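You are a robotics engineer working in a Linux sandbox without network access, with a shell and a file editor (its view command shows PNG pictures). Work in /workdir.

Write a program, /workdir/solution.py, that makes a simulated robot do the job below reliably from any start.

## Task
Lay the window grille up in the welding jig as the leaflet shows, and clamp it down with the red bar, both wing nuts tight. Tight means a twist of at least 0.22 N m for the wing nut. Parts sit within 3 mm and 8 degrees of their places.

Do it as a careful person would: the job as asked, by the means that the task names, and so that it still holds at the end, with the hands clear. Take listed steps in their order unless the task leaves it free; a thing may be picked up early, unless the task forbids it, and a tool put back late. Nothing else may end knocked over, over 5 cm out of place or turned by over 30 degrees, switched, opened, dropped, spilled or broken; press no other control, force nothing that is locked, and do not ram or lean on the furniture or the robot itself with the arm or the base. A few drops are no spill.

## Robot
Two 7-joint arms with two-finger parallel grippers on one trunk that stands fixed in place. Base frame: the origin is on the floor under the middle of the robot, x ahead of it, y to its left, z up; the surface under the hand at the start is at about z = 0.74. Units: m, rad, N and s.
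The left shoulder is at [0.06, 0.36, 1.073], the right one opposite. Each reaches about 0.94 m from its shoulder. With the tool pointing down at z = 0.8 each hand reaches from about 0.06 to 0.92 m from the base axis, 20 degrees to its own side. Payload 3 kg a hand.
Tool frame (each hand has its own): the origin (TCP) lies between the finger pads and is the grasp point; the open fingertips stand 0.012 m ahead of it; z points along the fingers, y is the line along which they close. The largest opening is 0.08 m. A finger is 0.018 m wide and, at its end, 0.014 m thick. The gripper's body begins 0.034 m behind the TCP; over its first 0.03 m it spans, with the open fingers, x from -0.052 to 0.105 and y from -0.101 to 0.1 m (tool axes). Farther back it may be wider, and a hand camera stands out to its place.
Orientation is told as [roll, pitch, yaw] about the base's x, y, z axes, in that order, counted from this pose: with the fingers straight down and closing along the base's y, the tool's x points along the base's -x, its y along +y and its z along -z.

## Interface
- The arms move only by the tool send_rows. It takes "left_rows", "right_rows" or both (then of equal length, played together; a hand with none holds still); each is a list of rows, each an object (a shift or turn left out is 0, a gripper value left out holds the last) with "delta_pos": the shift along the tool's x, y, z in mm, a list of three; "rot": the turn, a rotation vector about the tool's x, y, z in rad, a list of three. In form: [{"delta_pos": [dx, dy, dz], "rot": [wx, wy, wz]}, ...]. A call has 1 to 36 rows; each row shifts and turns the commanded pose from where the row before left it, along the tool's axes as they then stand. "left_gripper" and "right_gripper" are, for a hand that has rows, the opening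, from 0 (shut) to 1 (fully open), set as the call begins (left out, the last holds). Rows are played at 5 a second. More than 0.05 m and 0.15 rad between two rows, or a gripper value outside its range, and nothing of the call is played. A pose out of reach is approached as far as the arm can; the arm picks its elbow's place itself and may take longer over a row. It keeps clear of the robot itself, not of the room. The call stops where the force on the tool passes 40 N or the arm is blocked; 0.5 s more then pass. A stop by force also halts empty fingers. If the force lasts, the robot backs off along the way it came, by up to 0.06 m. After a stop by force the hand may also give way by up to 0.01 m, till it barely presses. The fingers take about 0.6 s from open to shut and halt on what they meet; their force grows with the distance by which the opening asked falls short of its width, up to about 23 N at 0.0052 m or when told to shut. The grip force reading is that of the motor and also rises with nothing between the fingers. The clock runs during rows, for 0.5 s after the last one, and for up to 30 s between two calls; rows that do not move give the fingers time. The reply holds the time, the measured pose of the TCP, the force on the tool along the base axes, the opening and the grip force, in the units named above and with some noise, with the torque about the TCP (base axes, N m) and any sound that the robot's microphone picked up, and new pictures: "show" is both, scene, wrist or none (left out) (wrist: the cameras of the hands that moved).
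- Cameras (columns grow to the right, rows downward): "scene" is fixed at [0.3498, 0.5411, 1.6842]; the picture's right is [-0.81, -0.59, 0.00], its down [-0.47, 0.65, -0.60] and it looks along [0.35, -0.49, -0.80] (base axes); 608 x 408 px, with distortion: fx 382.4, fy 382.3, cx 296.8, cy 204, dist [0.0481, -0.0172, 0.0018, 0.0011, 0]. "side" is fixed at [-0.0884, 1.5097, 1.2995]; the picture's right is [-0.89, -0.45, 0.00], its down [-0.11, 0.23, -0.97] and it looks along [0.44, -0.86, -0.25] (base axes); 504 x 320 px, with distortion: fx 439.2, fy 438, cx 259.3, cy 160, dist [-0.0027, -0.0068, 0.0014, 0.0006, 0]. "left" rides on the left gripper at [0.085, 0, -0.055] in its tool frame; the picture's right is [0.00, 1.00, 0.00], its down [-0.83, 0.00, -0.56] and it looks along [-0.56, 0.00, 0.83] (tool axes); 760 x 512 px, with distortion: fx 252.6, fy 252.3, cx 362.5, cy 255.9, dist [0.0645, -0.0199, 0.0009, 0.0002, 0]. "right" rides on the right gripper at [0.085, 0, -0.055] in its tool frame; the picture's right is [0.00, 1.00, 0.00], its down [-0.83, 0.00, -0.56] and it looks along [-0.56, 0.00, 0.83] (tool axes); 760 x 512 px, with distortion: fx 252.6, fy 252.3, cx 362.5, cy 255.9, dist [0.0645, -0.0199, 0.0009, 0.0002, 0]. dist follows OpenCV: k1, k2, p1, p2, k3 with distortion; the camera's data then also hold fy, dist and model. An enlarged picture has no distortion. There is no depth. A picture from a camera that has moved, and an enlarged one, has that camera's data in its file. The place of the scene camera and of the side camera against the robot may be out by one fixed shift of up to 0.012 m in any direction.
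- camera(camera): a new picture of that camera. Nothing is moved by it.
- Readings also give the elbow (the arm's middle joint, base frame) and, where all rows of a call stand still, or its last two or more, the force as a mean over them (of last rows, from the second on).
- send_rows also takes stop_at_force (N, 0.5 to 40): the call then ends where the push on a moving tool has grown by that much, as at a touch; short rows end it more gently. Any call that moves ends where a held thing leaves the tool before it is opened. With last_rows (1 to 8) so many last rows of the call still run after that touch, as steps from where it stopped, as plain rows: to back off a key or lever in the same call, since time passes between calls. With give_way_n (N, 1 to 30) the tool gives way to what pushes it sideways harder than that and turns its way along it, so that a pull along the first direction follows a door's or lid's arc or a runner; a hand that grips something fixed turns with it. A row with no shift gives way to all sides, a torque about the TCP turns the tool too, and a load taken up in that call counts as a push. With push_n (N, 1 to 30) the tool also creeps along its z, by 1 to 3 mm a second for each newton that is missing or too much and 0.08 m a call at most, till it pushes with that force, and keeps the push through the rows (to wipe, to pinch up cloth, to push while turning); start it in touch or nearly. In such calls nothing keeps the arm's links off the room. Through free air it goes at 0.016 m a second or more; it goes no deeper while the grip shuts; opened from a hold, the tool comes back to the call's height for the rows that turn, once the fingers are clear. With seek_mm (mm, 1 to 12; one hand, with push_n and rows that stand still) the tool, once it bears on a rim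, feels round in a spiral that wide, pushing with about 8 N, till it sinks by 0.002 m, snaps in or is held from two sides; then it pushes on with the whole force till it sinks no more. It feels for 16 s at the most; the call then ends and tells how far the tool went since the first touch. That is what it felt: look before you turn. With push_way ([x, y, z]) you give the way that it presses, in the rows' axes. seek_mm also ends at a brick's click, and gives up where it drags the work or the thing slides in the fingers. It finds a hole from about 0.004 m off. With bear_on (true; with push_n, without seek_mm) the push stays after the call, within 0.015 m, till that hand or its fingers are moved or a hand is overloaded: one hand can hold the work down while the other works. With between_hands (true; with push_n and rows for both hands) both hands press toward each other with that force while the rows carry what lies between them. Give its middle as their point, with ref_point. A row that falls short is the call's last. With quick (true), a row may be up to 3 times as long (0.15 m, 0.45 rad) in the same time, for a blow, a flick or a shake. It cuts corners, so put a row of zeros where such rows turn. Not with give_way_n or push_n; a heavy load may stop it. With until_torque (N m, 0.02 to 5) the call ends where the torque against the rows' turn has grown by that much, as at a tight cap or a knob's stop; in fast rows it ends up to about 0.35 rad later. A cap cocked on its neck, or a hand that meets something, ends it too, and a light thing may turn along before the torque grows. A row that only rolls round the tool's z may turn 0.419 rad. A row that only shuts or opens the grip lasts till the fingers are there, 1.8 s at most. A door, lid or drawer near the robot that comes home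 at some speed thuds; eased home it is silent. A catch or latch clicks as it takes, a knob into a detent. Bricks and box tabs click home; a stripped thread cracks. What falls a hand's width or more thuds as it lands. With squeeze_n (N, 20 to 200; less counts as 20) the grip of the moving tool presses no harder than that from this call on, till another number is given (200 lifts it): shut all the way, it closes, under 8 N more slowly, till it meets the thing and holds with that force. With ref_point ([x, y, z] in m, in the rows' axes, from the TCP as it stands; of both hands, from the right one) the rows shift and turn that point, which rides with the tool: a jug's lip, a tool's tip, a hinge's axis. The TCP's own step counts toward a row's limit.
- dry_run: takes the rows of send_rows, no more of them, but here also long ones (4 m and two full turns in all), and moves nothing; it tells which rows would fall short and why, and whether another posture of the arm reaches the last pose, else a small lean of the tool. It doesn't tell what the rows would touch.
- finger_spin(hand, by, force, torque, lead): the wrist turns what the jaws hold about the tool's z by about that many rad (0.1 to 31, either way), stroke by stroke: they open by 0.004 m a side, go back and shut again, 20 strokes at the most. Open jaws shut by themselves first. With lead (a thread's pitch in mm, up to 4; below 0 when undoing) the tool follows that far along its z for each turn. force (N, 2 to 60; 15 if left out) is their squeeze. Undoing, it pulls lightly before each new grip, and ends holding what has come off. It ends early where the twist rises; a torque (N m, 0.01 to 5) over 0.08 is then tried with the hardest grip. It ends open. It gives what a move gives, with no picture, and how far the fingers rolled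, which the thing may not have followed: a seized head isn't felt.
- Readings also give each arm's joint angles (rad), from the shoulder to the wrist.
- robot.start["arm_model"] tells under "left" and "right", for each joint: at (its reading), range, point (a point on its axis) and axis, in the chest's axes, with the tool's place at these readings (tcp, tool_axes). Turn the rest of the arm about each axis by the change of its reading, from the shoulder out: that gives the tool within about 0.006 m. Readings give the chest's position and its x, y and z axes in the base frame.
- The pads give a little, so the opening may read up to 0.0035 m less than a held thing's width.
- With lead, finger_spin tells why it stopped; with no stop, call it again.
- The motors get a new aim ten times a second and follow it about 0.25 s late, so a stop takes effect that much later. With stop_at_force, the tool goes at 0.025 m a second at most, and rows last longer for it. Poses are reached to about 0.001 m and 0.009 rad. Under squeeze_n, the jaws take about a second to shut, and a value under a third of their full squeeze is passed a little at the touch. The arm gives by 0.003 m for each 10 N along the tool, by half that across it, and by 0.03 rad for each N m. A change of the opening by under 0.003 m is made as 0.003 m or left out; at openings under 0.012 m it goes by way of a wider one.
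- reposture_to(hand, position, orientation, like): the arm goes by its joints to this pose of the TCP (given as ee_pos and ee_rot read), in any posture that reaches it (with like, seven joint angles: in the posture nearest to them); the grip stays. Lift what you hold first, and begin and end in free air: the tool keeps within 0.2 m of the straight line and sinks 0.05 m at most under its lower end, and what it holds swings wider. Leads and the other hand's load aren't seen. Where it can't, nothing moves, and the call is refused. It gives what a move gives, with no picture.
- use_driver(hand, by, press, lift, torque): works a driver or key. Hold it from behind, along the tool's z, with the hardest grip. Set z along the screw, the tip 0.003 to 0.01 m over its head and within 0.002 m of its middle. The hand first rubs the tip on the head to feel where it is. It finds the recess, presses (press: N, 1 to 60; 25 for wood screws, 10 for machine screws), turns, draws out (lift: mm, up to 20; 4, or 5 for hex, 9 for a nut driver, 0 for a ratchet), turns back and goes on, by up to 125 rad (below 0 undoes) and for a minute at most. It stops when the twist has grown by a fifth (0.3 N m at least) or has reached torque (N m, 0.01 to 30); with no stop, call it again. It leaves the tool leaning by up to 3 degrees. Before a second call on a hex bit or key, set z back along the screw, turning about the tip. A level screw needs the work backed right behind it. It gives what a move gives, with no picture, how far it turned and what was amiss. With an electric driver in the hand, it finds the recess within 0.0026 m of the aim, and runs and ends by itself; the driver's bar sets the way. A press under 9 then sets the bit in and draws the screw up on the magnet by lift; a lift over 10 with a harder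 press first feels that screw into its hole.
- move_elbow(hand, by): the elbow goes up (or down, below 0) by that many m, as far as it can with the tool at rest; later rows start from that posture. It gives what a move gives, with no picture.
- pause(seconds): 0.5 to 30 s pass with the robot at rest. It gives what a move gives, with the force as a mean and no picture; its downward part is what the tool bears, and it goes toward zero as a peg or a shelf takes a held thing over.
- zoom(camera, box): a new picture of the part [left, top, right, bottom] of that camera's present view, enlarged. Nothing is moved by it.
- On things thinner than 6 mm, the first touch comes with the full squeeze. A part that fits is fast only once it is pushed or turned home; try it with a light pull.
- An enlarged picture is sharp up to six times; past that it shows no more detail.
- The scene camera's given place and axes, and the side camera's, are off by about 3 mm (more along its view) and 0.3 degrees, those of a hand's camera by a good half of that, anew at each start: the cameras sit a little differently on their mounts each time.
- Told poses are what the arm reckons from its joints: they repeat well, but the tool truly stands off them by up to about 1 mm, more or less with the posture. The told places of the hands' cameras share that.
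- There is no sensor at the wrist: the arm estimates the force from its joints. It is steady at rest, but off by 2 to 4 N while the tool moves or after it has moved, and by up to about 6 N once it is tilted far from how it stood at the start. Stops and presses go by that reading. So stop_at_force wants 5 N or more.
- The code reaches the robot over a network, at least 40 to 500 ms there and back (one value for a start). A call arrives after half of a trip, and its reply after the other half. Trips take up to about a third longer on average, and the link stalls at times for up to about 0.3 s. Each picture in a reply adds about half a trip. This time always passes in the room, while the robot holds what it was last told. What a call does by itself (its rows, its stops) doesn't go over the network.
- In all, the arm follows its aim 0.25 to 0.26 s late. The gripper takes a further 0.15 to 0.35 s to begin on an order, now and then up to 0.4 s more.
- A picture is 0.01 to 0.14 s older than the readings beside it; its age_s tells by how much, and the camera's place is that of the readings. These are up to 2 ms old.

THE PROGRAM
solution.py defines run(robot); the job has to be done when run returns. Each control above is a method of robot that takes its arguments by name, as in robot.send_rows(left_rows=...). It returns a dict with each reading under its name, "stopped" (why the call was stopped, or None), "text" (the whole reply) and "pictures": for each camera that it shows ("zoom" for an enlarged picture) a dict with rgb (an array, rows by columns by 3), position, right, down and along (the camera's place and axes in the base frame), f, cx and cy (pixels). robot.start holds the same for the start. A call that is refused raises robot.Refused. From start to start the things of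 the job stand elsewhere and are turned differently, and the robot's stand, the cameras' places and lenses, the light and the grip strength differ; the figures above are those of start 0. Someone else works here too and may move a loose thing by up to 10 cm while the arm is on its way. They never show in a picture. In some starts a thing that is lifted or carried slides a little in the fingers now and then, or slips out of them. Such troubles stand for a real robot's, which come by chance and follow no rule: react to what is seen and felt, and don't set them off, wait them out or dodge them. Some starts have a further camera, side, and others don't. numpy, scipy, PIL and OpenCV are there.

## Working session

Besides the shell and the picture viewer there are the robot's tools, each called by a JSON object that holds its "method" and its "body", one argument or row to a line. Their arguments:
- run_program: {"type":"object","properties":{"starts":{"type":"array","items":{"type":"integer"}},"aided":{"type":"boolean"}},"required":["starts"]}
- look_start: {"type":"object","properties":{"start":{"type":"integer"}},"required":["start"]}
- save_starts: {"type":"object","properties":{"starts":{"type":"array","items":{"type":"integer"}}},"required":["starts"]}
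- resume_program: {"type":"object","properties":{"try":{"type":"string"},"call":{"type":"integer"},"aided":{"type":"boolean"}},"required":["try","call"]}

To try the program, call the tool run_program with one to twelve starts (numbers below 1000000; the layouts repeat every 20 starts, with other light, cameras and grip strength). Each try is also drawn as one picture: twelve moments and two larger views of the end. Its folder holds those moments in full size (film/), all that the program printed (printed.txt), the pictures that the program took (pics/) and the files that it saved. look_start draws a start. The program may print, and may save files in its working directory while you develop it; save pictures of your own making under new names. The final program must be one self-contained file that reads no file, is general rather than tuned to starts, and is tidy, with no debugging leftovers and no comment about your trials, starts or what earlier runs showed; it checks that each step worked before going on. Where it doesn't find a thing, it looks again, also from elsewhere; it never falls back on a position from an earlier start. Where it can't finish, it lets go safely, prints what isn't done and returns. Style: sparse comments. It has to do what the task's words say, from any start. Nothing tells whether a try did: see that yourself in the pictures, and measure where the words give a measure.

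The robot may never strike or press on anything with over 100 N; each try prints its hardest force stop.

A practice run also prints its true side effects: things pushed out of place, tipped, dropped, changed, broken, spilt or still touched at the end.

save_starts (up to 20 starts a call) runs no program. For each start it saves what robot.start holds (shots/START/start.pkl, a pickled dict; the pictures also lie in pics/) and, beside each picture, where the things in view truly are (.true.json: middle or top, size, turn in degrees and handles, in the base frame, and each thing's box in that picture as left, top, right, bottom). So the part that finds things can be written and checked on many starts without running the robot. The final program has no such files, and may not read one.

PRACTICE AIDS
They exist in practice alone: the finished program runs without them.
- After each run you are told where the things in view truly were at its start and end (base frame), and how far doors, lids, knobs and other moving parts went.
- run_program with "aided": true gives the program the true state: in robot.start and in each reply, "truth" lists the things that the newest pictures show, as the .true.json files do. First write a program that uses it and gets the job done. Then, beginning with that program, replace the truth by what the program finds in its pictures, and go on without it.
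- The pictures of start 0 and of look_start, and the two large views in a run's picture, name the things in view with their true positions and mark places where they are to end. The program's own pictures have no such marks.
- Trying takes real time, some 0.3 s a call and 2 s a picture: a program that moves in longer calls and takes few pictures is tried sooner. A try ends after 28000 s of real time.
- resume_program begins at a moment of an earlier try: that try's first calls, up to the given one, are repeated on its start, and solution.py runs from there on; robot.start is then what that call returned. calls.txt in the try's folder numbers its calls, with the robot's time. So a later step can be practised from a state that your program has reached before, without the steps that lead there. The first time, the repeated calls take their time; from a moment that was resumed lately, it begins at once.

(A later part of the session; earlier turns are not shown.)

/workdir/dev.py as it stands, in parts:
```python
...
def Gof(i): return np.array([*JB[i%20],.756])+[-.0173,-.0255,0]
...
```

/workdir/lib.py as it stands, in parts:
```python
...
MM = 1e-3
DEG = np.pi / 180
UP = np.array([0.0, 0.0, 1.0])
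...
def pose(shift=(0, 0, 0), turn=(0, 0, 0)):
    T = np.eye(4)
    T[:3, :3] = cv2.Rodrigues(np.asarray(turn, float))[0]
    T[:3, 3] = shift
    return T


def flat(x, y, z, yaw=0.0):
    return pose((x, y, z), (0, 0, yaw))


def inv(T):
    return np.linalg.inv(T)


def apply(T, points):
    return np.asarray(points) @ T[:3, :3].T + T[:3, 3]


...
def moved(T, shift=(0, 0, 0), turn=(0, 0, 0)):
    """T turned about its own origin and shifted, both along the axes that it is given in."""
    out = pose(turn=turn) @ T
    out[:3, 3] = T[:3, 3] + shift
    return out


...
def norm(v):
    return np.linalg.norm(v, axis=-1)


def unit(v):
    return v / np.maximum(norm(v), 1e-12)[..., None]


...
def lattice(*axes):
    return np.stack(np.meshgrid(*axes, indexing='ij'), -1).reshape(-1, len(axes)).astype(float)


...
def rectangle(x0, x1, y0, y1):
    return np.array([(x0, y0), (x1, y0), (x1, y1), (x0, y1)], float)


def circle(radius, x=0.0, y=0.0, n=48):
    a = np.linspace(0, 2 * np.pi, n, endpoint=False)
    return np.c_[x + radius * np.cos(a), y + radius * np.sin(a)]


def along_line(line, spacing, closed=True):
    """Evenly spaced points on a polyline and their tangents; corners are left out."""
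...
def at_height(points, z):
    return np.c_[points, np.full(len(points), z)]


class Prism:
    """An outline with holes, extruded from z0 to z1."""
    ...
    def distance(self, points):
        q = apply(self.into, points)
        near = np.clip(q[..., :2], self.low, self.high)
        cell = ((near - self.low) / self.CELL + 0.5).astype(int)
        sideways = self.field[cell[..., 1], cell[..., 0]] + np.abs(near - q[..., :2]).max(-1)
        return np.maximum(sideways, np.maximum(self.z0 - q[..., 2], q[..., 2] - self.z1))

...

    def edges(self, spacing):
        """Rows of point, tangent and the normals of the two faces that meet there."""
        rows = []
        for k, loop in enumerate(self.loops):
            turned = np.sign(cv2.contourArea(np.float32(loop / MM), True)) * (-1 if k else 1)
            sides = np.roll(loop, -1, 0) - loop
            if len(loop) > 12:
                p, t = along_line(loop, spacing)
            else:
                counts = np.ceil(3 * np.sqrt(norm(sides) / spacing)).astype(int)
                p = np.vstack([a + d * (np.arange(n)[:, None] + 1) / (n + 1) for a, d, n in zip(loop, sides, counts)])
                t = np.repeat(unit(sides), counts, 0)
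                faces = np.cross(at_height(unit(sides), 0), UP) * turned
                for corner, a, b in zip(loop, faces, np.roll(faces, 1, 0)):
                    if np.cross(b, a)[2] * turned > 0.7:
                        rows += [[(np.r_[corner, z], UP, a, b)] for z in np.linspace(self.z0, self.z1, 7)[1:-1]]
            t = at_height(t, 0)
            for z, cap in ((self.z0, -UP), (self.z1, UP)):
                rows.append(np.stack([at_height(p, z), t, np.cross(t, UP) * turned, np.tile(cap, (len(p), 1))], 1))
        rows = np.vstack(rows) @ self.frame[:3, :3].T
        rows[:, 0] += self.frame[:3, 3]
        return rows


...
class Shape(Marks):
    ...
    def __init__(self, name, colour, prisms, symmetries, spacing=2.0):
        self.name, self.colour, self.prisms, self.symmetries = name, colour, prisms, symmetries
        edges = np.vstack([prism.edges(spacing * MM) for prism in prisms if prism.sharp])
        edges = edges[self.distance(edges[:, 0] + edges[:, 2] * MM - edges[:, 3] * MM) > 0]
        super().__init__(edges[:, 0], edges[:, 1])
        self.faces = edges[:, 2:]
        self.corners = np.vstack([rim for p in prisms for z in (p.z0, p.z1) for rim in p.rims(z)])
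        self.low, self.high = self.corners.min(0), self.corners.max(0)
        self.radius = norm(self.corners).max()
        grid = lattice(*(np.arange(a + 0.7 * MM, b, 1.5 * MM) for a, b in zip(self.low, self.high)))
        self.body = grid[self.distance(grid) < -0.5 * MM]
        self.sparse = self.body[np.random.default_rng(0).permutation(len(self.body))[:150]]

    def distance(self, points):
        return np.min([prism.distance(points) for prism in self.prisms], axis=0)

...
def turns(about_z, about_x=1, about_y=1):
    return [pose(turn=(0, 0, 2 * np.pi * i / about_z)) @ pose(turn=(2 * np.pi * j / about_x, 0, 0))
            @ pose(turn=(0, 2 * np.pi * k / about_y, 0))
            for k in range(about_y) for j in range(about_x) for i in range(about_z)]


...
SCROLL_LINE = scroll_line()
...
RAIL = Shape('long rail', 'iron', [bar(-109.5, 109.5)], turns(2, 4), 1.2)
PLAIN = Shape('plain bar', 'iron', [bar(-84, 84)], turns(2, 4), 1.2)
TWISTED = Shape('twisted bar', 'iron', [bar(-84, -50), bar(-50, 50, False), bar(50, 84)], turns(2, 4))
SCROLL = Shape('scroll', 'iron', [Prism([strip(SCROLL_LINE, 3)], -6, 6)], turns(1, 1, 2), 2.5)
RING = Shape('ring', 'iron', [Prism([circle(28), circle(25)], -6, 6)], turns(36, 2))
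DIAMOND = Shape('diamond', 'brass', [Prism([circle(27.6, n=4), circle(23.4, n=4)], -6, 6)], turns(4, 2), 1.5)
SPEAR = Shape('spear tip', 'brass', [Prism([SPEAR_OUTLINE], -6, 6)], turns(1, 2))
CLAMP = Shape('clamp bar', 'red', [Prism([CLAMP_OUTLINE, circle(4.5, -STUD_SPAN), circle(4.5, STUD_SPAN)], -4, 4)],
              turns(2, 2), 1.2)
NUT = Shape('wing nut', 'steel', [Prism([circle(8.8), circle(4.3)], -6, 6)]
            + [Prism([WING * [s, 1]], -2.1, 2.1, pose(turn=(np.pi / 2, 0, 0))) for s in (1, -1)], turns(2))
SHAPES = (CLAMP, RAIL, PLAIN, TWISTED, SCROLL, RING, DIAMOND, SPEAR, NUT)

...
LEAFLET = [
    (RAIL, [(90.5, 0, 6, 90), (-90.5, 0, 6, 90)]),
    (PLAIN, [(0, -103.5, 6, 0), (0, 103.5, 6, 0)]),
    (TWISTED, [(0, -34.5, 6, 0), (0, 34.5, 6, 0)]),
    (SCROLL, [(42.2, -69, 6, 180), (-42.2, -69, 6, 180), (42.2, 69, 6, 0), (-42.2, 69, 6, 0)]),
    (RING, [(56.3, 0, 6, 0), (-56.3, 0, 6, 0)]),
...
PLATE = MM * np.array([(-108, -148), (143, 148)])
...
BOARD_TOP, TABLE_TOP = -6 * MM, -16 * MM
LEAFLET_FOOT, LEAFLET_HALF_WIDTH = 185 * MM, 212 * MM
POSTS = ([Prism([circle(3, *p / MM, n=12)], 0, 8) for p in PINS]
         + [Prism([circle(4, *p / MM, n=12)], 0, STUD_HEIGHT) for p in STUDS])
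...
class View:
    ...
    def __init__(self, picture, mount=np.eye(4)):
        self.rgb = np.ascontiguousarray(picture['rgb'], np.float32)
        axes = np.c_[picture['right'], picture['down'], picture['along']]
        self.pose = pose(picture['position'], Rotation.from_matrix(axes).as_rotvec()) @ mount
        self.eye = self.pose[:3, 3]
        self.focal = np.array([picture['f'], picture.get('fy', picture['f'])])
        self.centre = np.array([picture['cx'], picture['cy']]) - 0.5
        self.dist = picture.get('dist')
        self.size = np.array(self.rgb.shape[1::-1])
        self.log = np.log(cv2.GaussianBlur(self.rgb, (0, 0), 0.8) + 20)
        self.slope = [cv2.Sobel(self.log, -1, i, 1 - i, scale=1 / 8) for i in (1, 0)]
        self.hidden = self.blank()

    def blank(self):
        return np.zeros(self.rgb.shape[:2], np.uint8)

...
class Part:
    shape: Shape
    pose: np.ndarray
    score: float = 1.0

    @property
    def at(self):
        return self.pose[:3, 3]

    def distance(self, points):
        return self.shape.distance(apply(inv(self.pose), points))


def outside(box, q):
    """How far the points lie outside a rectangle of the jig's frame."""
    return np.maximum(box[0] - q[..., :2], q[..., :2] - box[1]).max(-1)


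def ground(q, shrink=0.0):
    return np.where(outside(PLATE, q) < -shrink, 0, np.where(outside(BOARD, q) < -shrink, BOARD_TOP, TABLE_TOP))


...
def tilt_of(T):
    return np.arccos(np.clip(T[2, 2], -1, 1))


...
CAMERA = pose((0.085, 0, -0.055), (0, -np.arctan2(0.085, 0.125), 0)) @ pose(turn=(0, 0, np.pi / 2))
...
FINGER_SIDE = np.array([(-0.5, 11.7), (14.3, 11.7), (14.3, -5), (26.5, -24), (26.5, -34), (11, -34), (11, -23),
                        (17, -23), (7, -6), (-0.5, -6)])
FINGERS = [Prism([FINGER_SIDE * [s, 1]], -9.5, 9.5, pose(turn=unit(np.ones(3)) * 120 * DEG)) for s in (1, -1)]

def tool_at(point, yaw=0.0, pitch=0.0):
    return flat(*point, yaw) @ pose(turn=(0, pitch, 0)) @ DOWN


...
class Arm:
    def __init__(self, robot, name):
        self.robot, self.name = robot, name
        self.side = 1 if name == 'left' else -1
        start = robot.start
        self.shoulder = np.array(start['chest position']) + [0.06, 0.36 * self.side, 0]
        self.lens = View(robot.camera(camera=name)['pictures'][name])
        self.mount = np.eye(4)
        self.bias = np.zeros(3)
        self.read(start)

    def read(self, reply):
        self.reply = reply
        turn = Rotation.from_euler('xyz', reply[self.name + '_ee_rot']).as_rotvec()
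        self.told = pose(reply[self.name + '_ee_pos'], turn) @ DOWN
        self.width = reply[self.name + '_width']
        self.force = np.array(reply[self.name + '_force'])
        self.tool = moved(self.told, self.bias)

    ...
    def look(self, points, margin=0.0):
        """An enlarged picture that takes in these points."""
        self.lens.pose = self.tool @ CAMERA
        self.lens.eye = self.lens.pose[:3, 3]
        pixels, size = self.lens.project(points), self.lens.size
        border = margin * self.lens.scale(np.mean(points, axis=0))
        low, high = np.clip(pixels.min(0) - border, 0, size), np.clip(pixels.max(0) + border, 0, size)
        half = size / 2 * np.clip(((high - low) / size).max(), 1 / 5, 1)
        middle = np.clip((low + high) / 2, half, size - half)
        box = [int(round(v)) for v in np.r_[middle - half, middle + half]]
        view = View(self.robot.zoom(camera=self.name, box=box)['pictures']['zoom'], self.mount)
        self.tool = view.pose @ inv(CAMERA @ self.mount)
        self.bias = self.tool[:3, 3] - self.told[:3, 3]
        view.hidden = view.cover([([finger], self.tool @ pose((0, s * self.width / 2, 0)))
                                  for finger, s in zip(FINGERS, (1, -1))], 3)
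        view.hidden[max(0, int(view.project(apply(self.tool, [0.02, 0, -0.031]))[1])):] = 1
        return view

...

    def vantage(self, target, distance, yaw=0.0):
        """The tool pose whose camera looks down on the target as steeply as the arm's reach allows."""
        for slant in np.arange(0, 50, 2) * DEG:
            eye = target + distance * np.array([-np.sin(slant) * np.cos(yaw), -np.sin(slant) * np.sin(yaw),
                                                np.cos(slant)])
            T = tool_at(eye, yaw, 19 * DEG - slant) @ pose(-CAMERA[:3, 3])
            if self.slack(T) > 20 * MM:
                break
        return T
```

```bash
cd /workdir
python3 - <<'E'
s=open('src/10_shapes.py').read()
s=s.replace('''    def edges(self, spacing):''','''    def skin(self, spacing):
        across = lattice(*(np.arange(a, b, spacing) for a, b in zip(self.low, self.high)))
        across = across[self.distance(apply(self.frame, at_height(across, (self.z0 + self.z1) / 2))) < 0]
        around = np.vstack([np.linspace(a, b, int(norm(b - a) / spacing) + 1, endpoint=False)
                            for loop in self.loops for a, b in zip(loop, np.roll(loop, 1, 0))])
        levels = np.linspace(self.z0, self.z1, int((self.z1 - self.z0) / spacing) + 2)
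        return apply(self.frame, np.vstack([at_height(around, z) for z in levels]
                                           + [at_height(across, z) for z in (self.z0, self.z1)]))

    def edges(self, spacing):''')
s=s.replace('''        self.sparse =''','''        self.skin = np.vstack([prism.skin(1.4 * MM) for prism in prisms])
        self.sparse =''')
s=s.replace("SHAPES = (CLAMP, RAIL, PLAIN, TWISTED, SCROLL, RING, DIAMOND, SPEAR, NUT)","BARS = (CLAMP, RAIL, PLAIN, TWISTED)\nSHAPES = BARS + (SCROLL, RING, DIAMOND, SPEAR, NUT)")
open('src/10_shapes.py','w').write(s)

s=open('src/20_vision.py').read()
s=s.replace('''        self.eye = self.pose[:3, 3]
''','').replace('''    def blank(self):''','''    @property
    def eye(self):
        return self.pose[:3, 3]

    def blank(self):''')
open('src/20_vision.py','w').write(s)

s=open('src/30_arm.py').read()
s=s.replace('''        self.lens.eye = self.lens.pose[:3, 3]
''','')
s=s.replace('''        self.bias = np.zeros(3)
''','''        self.frame = np.eye(4)
        self.bias = np.zeros(3)
        self.load = None
''')
s=s.replace("self.tool = moved(self.told, self.bias)","self.tool = self.frame @ moved(self.told, self.bias)")
s=s.replace('''        self.tool = view.pose @ inv(CAMERA @ self.mount)
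        self.bias = self.tool[:3, 3] - self.told[:3, 3]
''','''        tool = view.pose @ inv(CAMERA @ self.mount)
        self.bias = tool[:3, 3] - self.told[:3, 3]
        self.tool, view.pose = self.frame @ tool, self.frame @ view.pose
''')
s=s.replace('''    def vantage(''','''    def correct(self, view, error):
        self.frame, self.tool, view.pose = (inv(error) @ T for T in (self.frame, self.tool, view.pose))

    def vantage(''')
s=s.replace("FINGERS = [Prism([FINGER_SIDE * [s, 1]], -9.5, 9.5,","FINGERS = [Prism([FINGER_SIDE * [s, 1]], -8.8, 8.8,")
open('src/30_arm.py','w').write(s)
E
cat > src/40_plan.py <<'E'


# ---------------------------------------------------------------- planning

@dataclass
class Grip:
    """A way to hold a part: the point between the jaws and their width in mm, their direction in degrees."""
    point: tuple
    angle: float
    width: float
    cost: float = 0.0
    firm: bool = True
    above: float = 6.0


def wall_grips(line, cost):
    points, tangents = along_line(line * MM, 8 * MM, closed=False)
    return [Grip((*p / MM, 0), np.arctan2(t[1], t[0]) / DEG + 90, 3, cost + norm(p) / 0.03, firm=False)
            for p, t in zip(points, tangents)]


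def bar_grips(shape):
    _, half_width, half_height = shape.high / MM
    return [Grip((x, 0, 0), 90, 2 * half_width, min((x / 20) ** 2, 3 + abs(x) / 20), abs(x) < 35, half_height)
            for x in np.arange(-132, 133, 6) if abs(x) < shape.high[0] / MM - 8]


GRIPS = {shape: bar_grips(shape) for shape in BARS} | {
    SCROLL: [Grip((0, 2.3, 0), 90, 51.5), Grip((0, -8.5, 0), 0, 16)] + wall_grips(SCROLL_LINE, 1),
    RING: [Grip((0, 0, 0), a, 56) for a in range(0, 180, 10)] + wall_grips(circle(26.5), 1),
    DIAMOND: [Grip((0, 0, 0), a, 39) for a in (45, 135)]
    + [Grip((12.75 * i, 12.75 * j, 0), 45 * i * j, 3, 1.5, firm=False) for i in (1, -1) for j in (1, -1)],
    SPEAR: [Grip((0, 0, 0), 90, 24, 0.5), Grip((-17, 0, 0), 90, 12, 0.5), Grip((0, 0, 0), 0, 40, 1)]
    + [Grip((0, 0, 0), 90 + a, 20.6) for a in (31, -31)],
    NUT: [Grip((0, 0, 9.6), 0, 41.4, above=3), Grip((0, 0, 0), 90, 17.6, 1.5, firm=False)],
}
FINGER_SKINS = [finger.skin(4.5 * MM) for finger in FINGERS]
HAND_SKIN = np.vstack([Prism([rectangle(*box[:4])], *box[4:]).skin(spacing * MM) for box, spacing in [
    ((-20, 20, -101, 101, -105, -34), 14), ((-52, -20, -22, 22, -85, -47), 14), ((70, 111, -14, 14, -86, -50), 14),
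    ((-55, 55, -55, 55, -230, -105), 40)]])
PAD = lattice(np.linspace(-8.3, 8.3, 18), [0], np.linspace(-5.5, 11.2, 18)) * MM


def finger_skin(opening):
    return np.vstack([skin + [0, s * opening / 2, 0] for skin, s in zip(FINGER_SKINS, (1, -1))])


class Room:
    """A map of how high things stand on the table, in the jig's frame."""
    CORNER, CELLS = np.array([-0.5, -0.8]), np.array([950, 1600])

    def __init__(self, jig, obstacles):
        self.into = inv(jig)
        heights = self.fixtures().copy()
        for points in obstacles:
            q = apply(self.into, points)
            np.maximum.at(heights, self.cells(q), q[:, 2])
        self.near, self.wide = (cv2.dilate(heights, np.ones((n, n), np.uint8)) for n in (3, 15))

    @classmethod
    def cells(cls, q):
        return tuple(np.clip(np.round((q[:, :2] - cls.CORNER) / MM), 0, cls.CELLS - 1).astype(int).T)

    @classmethod
    @functools.cache
    def fixtures(cls):
        q = lattice(*map(np.arange, cls.CELLS)) * MM + cls.CORNER
        leaflet = np.minimum(3 * (q[:, 0] - LEAFLET_FOOT), 0.3) * (np.abs(q[:, 1]) < LEAFLET_HALF_WIDTH)
        heights = np.maximum(ground(q), TABLE_TOP + leaflet)
        heights[(outside(PLATE, q) < 7 * MM) & (np.abs(q[:, None] - PLATE).min(1).max(1) < 22 * MM)] = 2 * MM
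        heights = heights.reshape(cls.CELLS).astype(np.float32)
        posts = np.vstack([post.skin(MM) for post in POSTS])
        np.maximum.at(heights, cls.cells(posts), posts[:, 2])
        return heights

    def depth(self, points, wide=False):
        q = apply(self.into, points)
        return ((self.wide if wide else self.near)[self.cells(q)] - q[:, 2]).max()

    def rise(self, T, opening):
        """How much higher the tool must be for the hand to touch nothing."""
        return max(self.depth(apply(T, finger_skin(opening))) + MM, self.depth(apply(T, HAND_SKIN), True) + 5 * MM)


@dataclass
class Plan:
    cost: float
    arm: Arm
    part: Part
    grip: Grip
    hold: np.ndarray
    opening: float
    goal: np.ndarray


Hold = collections.namedtuple('Hold', 'grip tool pitch bite firm')


@functools.cache
def pad_offset(pitch, bite):
    """The tool's pose, in a frame on the part's top with z down, when its pads reach this far below the top."""
    T = pose(turn=(0, pitch * DEG, 0))
    pad = apply(T, PAD)
    lowest = pad[:, 2].max() + 0.5 * MM
    return moved(T, (-pad[pad[:, 2] > lowest - bite * MM, 0].mean(), 0, bite * MM - lowest))


def weakness(pitch, bite):
    return (pitch / 30) ** 2 + 2 * np.maximum(1 - bite / (10 + 4 * np.abs(pitch) / 40), 0) ** 1.5


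def holds_for(part):
    """The ways to take the part; each tool pose is in the part's frame."""
    holds, into, upright = [], inv(part.pose), tilt_of(part.pose) < 50 * DEG
    for grip in GRIPS[part.shape]:
        axis = part.pose[:3, :2] @ [np.cos(grip.angle * DEG), np.sin(grip.angle * DEG)]
        for square in (True, False):
            if not (upright and abs(axis[2]) < 0.35 if square else abs(axis[2]) < 0.7
                    and (abs(axis[2]) > 0.1 or not upright)):
                continue
            y, z = (axis, -part.pose[:3, 2]) if square else (unit(axis * [1, 1, 0]), -UP)
            for s in (1, -1):
                top = pose(apply(part.pose, np.array(grip.point) * MM) - z * grip.above * MM)
                top[:3, :3] = np.c_[np.cross(s * y, z), s * y, z]
                holds += [Hold(grip, into @ top @ pad_offset(pitch, bite), pitch, bite, grip.firm and square)
                          for pitch in range(-45, 46, 5) for bite in ((5.5, 8, 12) if grip.firm and square else (12,))]
    return holds


def strain(arm, T):
    """A cost for tool poses near the arm's limits, infinite beyond them."""
    slack, roll = arm.slack(T), np.abs(arm.roll(T)) / (150 * DEG)
    cost = np.maximum(1 - slack / (15 * MM), 0) + 0.3 * roll ** 4
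    return np.where((slack > 2 * MM) & (roll < 1) & (T[..., 2, 2] < -0.55), cost, np.inf)


def try_hold(part, hold, room):
    """The hold made shallower as far as the surroundings demand: extra cost, tool in the part's frame, opening."""
    best, down = (np.inf, None, None), (hold.tool @ pose(turn=(0, -hold.pitch * DEG, 0)))[:3, 2]
    for play, cost in ((6, 0), (4, 0.05), (2.5, 0.3), (1.5, 0.8)):
        opening = (hold.grip.width + 2 * play) * MM
        rise = max(room.rise(part.pose @ hold.tool, opening), 0) if room else 0
        tool, bite = moved(hold.tool, -down * rise), hold.bite - rise / MM
        cost += weakness(hold.pitch, bite) - weakness(hold.pitch, hold.bite)
        if bite > 4 and cost < best[0] and part.shape.distance(apply(tool, finger_skin(opening))).min() > 0.4 * play * MM:
            best = cost, tool, opening
            if rise == 0:
                break
    return best


def cheapest(bounds, finish, limit=np.inf):
    """The cheapest plan, trying index pairs in the order of the lower bounds of their costs."""
    best = None
    for k in np.argsort(bounds, axis=None)[:2500]:
        if bounds.flat[k] >= limit:
            break
        plan = finish(bounds.flat[k], *np.unravel_index(k, bounds.shape))
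        if plan and plan.cost < limit:
            best, limit = plan, plan.cost
    return best


def release_opening(grip):
    return (grip.width + 4) * MM


def ways_to_lie(shape, place):
    """The poses in which the part may be let go at its place, each with a cost. Square bars may be rolled."""
    spins = turns(24) if shape is NUT else [S for S in shape.symmetries if S[2, 2] > 0.99]
    rolls = np.arange(-25, 26, 5) * DEG if shape in (RAIL, PLAIN, TWISTED) else [0.0]
    return (np.array([moved(place @ S @ pose(turn=(r, 0, 0)), UP * 6 * MM * (np.cos(r) + abs(np.sin(r)) - 1))
                      for S in spins for r in rolls]), np.array([(r / (12 * DEG)) ** 2 for _ in spins for r in rolls]))


def plan_direct(arm, part, place, room, pick_room, limit=np.inf):
    """The best plan that takes the part straight to its place; without a pick_room, taking it is free."""
    holds = [h for h in holds_for(part) if h.firm and (part.shape is not NUT or h.pitch == 0)]
    if not holds:
        return None
    tools = np.array([h.tool for h in holds])
    goals, goal_costs = ways_to_lie(part.shape, place)
    puts = goals[None] @ tools[:, None]
    bounds = strain(arm, puts) + goal_costs + np.array([[h.grip.cost + weakness(h.pitch, h.bite)] for h in holds])
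    if pick_room:
        bounds += 0.5 * strain(arm, part.pose @ tools)[:, None]
    if part.shape is NUT:
        bounds[(arm.roll(puts) < 50 * DEG) | (arm.slack(puts) < 15 * MM)] = np.inf
    tried = functools.cache(lambda i: try_hold(part, holds[i], pick_room))

    def finish(bound, i, j):
        cost, tool, opening = tried(i)
        if tool is not None:
            fall = max(room.rise(goals[j] @ tool, release_opening(holds[i].grip)) / MM, 0)
            if fall < 11:
                return Plan(bound + cost + 0.1 * fall + 0.5 * max(fall - 7, 0), arm, part, holds[i].grip, tool, opening,
                            goals[j])

    return cheapest(bounds, finish, limit)


def put_down_poses(shape, tools, spot, jig):
    """For each hold, tool poses that set the part down at the spot, and the part's poses then."""
    turned = np.array([tool_at(spot, yaw * DEG, pitch * DEG)
                       for yaw in range(0, 360, 20) for pitch in range(-55, 56, 5)])
    goals = turned[None] @ inv(tools)[:, None]
    lowest = (goals[..., 2, :3] @ shape.corners[ConvexHull(shape.corners).vertices].T).min(-1)
    goals[..., :3, 3] = spot + UP * (jig[2, 3] + ground(apply(inv(jig), spot)) - spot[2] - lowest)[..., None]
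    return goals @ tools[:, None], goals


def awkwardness(shape, goals, place):
    """A cost for leaving the part tilted, or turned away from how it is to lie."""
    upright = goals[..., 2, 2] if shape is NUT else np.abs(goals[..., 2, 2])
    along = goals[..., :3, 0] @ place[:3, 0]
    turned = 1 - along if shape in (SCROLL, SPEAR) else 1 - np.abs(goals[..., 1, 0]) if shape in BARS else 0
    return (np.arccos(np.clip(upright, -1, 1)) / (15 * DEG)) + (8 if shape in BARS else 0.3) * turned


def plan_fetch(arm, part, place, spot, jig, room, limit=np.inf):
    """The best plan that lays the part at a free spot, as upright as one turn of the hand can make it."""
    holds = holds_for(part)
    if not holds:
        return None
    costs = strain(arm, part.pose @ np.array([h.tool for h in holds]))
    costs += [h.grip.cost + weakness(h.pitch, h.bite) for h in holds]
    tried = []
    for i in np.argsort(costs)[:min(np.isfinite(costs).sum(), 600)]:
        cost, tool, opening = try_hold(part, holds[i], room)
        if tool is not None:
            tried.append((costs[i] + cost, holds[i].grip, tool, opening))
        if len(tried) == 60:
            break
    if not tried:
        return None
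    puts, goals = put_down_poses(part.shape, np.array([t[2] for t in tried]), spot, jig)
    bounds = strain(arm, puts) + awkwardness(part.shape, goals, place) + [[t[0]] for t in tried]

    def finish(bound, i, j):
        _, grip, tool, opening = tried[i]
        fall = max(room.rise(puts[i, j], opening) / MM, 0)
        if fall < 6:
            return Plan(bound + 0.1 * fall, arm, part, grip, tool, opening, goals[i, j])

    return cheapest(bounds, finish, limit)
E
./build.sh x_collect.py
cat > test_plan.py <<'E'
from dev import *
from lib import *
import sys,json
def mkarm(n):
    a=Arm.__new__(Arm); a.name=n; a.side=1 if n=='left' else -1; a.shoulder=np.array([.06,.36*a.side,1.073]); return a
arms=[mkarm('left'),mkarm('right')]
def desc(p):
    if not p: return 'none'
    T=p.goal@p.hold; H=p.hold
    return f'{p.arm.name[0]} c{p.cost:.1f} g{p.grip.point[0]:.0f}/{p.grip.angle:.0f}/{p.grip.width:.0f} o{p.opening*1e3:.0f} tcp{H[2,3]*1e3:.0f} p{np.arcsin(H[2,0])/DEG:.0f} roll{tilt_of(p.goal)/DEG:.0f} sl{p.arm.slack(T)*1e3:.0f}'
if __name__=='__main__':
  for i in map(int,sys.argv[1:]):
    jig=flat(*Gof(i)); placed=[]; print('layout',i)
    for shape,places in LEAFLET:
        for x,y,z,yaw in places:
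            place=jig@flat(x*MM,y*MM,z*MM,yaw*DEG); t0=time.time(); room=Room(jig,[apply(p.pose,p.shape.skin) for p in placed])
            print(' ',shape.name,x,y,[desc(plan_direct(a,Part(shape,place),place,room,None)) for a in arms],f'{time.time()-t0:.1f}s'); placed.append(Part(shape,place))
E
export OMP_NUM_THREADS=1 OPENBLAS_NUM_THREADS=1; python3 test_plan.py 0 6
```

```text
layout 0
  long rail 90.5 0 ['l c1.2 g6/90/12 o24 tcp11 p-10 roll10 sl15', 'r c0.5 g6/90/12 o24 tcp10 p-5 roll5 sl16'] 0.7s
  long rail -90.5 0 ['l c0.1 g0/90/12 o24 tcp6 p0 roll0 sl122', 'r c0.1 g0/90/12 o24 tcp6 p0 roll0 sl149'] 0.1s
  plain bar 0 -103.5 ['l c0.8 g12/90/12 o24 tcp10 p-5 roll5 sl23', 'r c0.8 g12/90/12 o24 tcp10 p5 roll5 sl78'] 0.2s
  plain bar 0 103.5 ['l c0.8 g-12/90/12 o24 tcp10 p5 roll5 sl59', 'r c0.8 g12/90/12 o24 tcp10 p-5 roll5 sl52'] 0.2s
  twisted bar 0 -34.5 ['l c0.1 g0/90/12 o24 tcp6 p0 roll0 sl28', 'r c0.1 g0/90/12 o24 tcp6 p0 roll0 sl86'] 0.0s
  twisted bar 0 34.5 ['l c0.1 g0/90/12 o24 tcp6 p0 roll0 sl63', 'r c0.1 g0/90/12 o24 tcp6 p0 roll0 sl55'] 0.0s
  scroll 42.2 -69 ['l c1.8 g0/90/52 o64 tcp14 p-15 roll0 sl13', 'r c0.9 g0/0/16 o19 tcp6 p0 roll0 sl58'] 0.1s
  scroll -42.2 -69 ['l c0.9 g0/0/16 o19 tcp6 p0 roll0 sl48', 'r c0.9 g0/0/16 o19 tcp6 p0 roll0 sl134'] 0.1s
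  scroll 42.2 69 ['l c0.9 g0/0/16 o19 tcp6 p0 roll0 sl38', 'r c1.4 g0/90/52 o64 tcp13 p-5 roll0 sl16'] 0.1s
  scroll -42.2 69 ['l c0.9 g0/0/16 o19 tcp6 p0 roll0 sl112', 'r c0.9 g0/0/16 o19 tcp6 p0 roll0 sl77'] 0.1s
  ring 56.3 0 ['l c2.2 g0/140/56 o68 tcp10 p-5 roll0 sl15', 'none'] 0.6s
  ring -56.3 0 ['none', 'none'] 0.6s
  diamond 0 0 ['l c1.3 g0/135/39 o51 tcp12 p0 roll0 sl47', 'r c1.3 g0/135/39 o51 tcp12 p0 roll0 sl72'] 0.1s
  spear tip 117 -34.5 ['l c2.3 g0/59/21 o33 tcp12 p35 roll0 sl16', 'r c0.9 g0/90/24 o36 tcp7 p-15 roll0 sl23'] 0.0s
  spear tip 117 34.5 ['l c1.2 g0/90/24 o36 tcp8 p-20 roll0 sl14', 'r c1.4 g0/90/24 o36 tcp8 p25 roll0 sl16'] 0.0s
  clamp bar 0 0 ['l c0.3 g0/90/22 o34 tcp8 p0 roll0 sl48', 'r c0.3 g0/90/22 o34 tcp8 p0 roll0 sl73'] 0.1s
  wing nut 0 -131 ['none', 'r c0.0 g0/0/41 o53 tcp12 p0 roll0 sl124'] 0.0s
  wing nut 0 131 ['l c0.0 g0/0/41 o53 tcp12 p0 roll0 sl107', 'none'] 0.0s
layout 6
  long rail 90.5 0 ['l c2.9 g6/90/12 o24 tcp11 p-15 roll15 sl7', 'r c4.8 g-6/90/12 o24 tcp12 p-20 roll20 sl2'] 0.1s
  long rail -90.5 0 ['l c0.1 g0/90/12 o24 tcp6 p0 roll0 sl106', 'r c0.1 g0/90/12 o24 tcp6 p0 roll0 sl81'] 0.0s
  plain bar 0 -103.5 ['l c1.1 g18/90/12 o24 tcp7 p-10 roll0 sl19', 'r c0.8 g12/90/12 o24 tcp10 p-5 roll5 sl68'] 0.1s
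  plain bar 0 103.5 ['l c0.8 g-12/90/12 o24 tcp10 p5 roll5 sl31', 'r c1.4 g-12/90/12 o24 tcp12 p-20 roll5 sl17'] 0.1s
  twisted bar 0 -34.5 ['l c0.1 g0/90/12 o24 tcp6 p-5 roll0 sl26', 'r c0.1 g0/90/12 o24 tcp6 p0 roll0 sl20'] 0.0s
  twisted bar 0 34.5 ['l c0.1 g0/90/12 o24 tcp6 p0 roll0 sl40', 'r c0.3 g0/90/12 o24 tcp7 p-10 roll0 sl15'] 0.0s
  scroll 42.2 -69 ['l c2.2 g0/90/52 o64 tcp15 p-25 roll0 sl19', 'r c1.5 g0/90/52 o64 tcp13 p-5 roll0 sl14'] 0.0s
  scroll -42.2 -69 ['l c0.9 g0/0/16 o19 tcp6 p0 roll0 sl34', 'r c0.9 g0/0/16 o19 tcp6 p0 roll0 sl69'] 0.1s
  scroll 42.2 69 ['l c0.9 g0/0/16 o19 tcp6 p-5 roll0 sl17', 'r c3.4 g0/90/52 o64 tcp15 p35 roll0 sl8'] 0.0s
  scroll -42.2 69 ['l c0.9 g0/0/16 o19 tcp6 p0 roll0 sl89', 'r c1.3 g0/0/16 o19 tcp6 p0 roll0 sl8'] 0.1s
  ring 56.3 0 ['l c2.6 g0/170/56 o68 tcp11 p-15 roll0 sl18', 'r c2.0 g0/170/56 o68 tcp14 p-20 roll0 sl14'] 0.6s
  ring -56.3 0 ['none', 'none'] 0.5s
  diamond 0 0 ['l c1.3 g0/135/39 o51 tcp12 p0 roll0 sl27', 'r c1.3 g0/45/39 o51 tcp13 p-5 roll0 sl21'] 0.1s
  spear tip 117 -34.5 ['l c4.0 g-17/90/12 o24 tcp12 p40 roll0 sl8', 'r c3.2 g0/121/21 o33 tcp12 p40 roll0 sl7'] 0.0s
  spear tip 117 34.5 ['l c2.2 g0/90/24 o36 tcp8 p35 roll0 sl15', 'none'] 0.0s
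  clamp bar 0 0 ['l c0.3 g0/90/22 o34 tcp8 p0 roll0 sl28', 'r c0.5 g0/90/22 o34 tcp8 p-5 roll0 sl14'] 0.1s
  wing nut 0 -131 ['none', 'r c0.0 g0/0/41 o53 tcp12 p0 roll0 sl61'] 0.0s
  wing nut 0 131 ['l c0.0 g0/0/41 o53 tcp12 p0 roll0 sl76', 'none'] 0.0s
```

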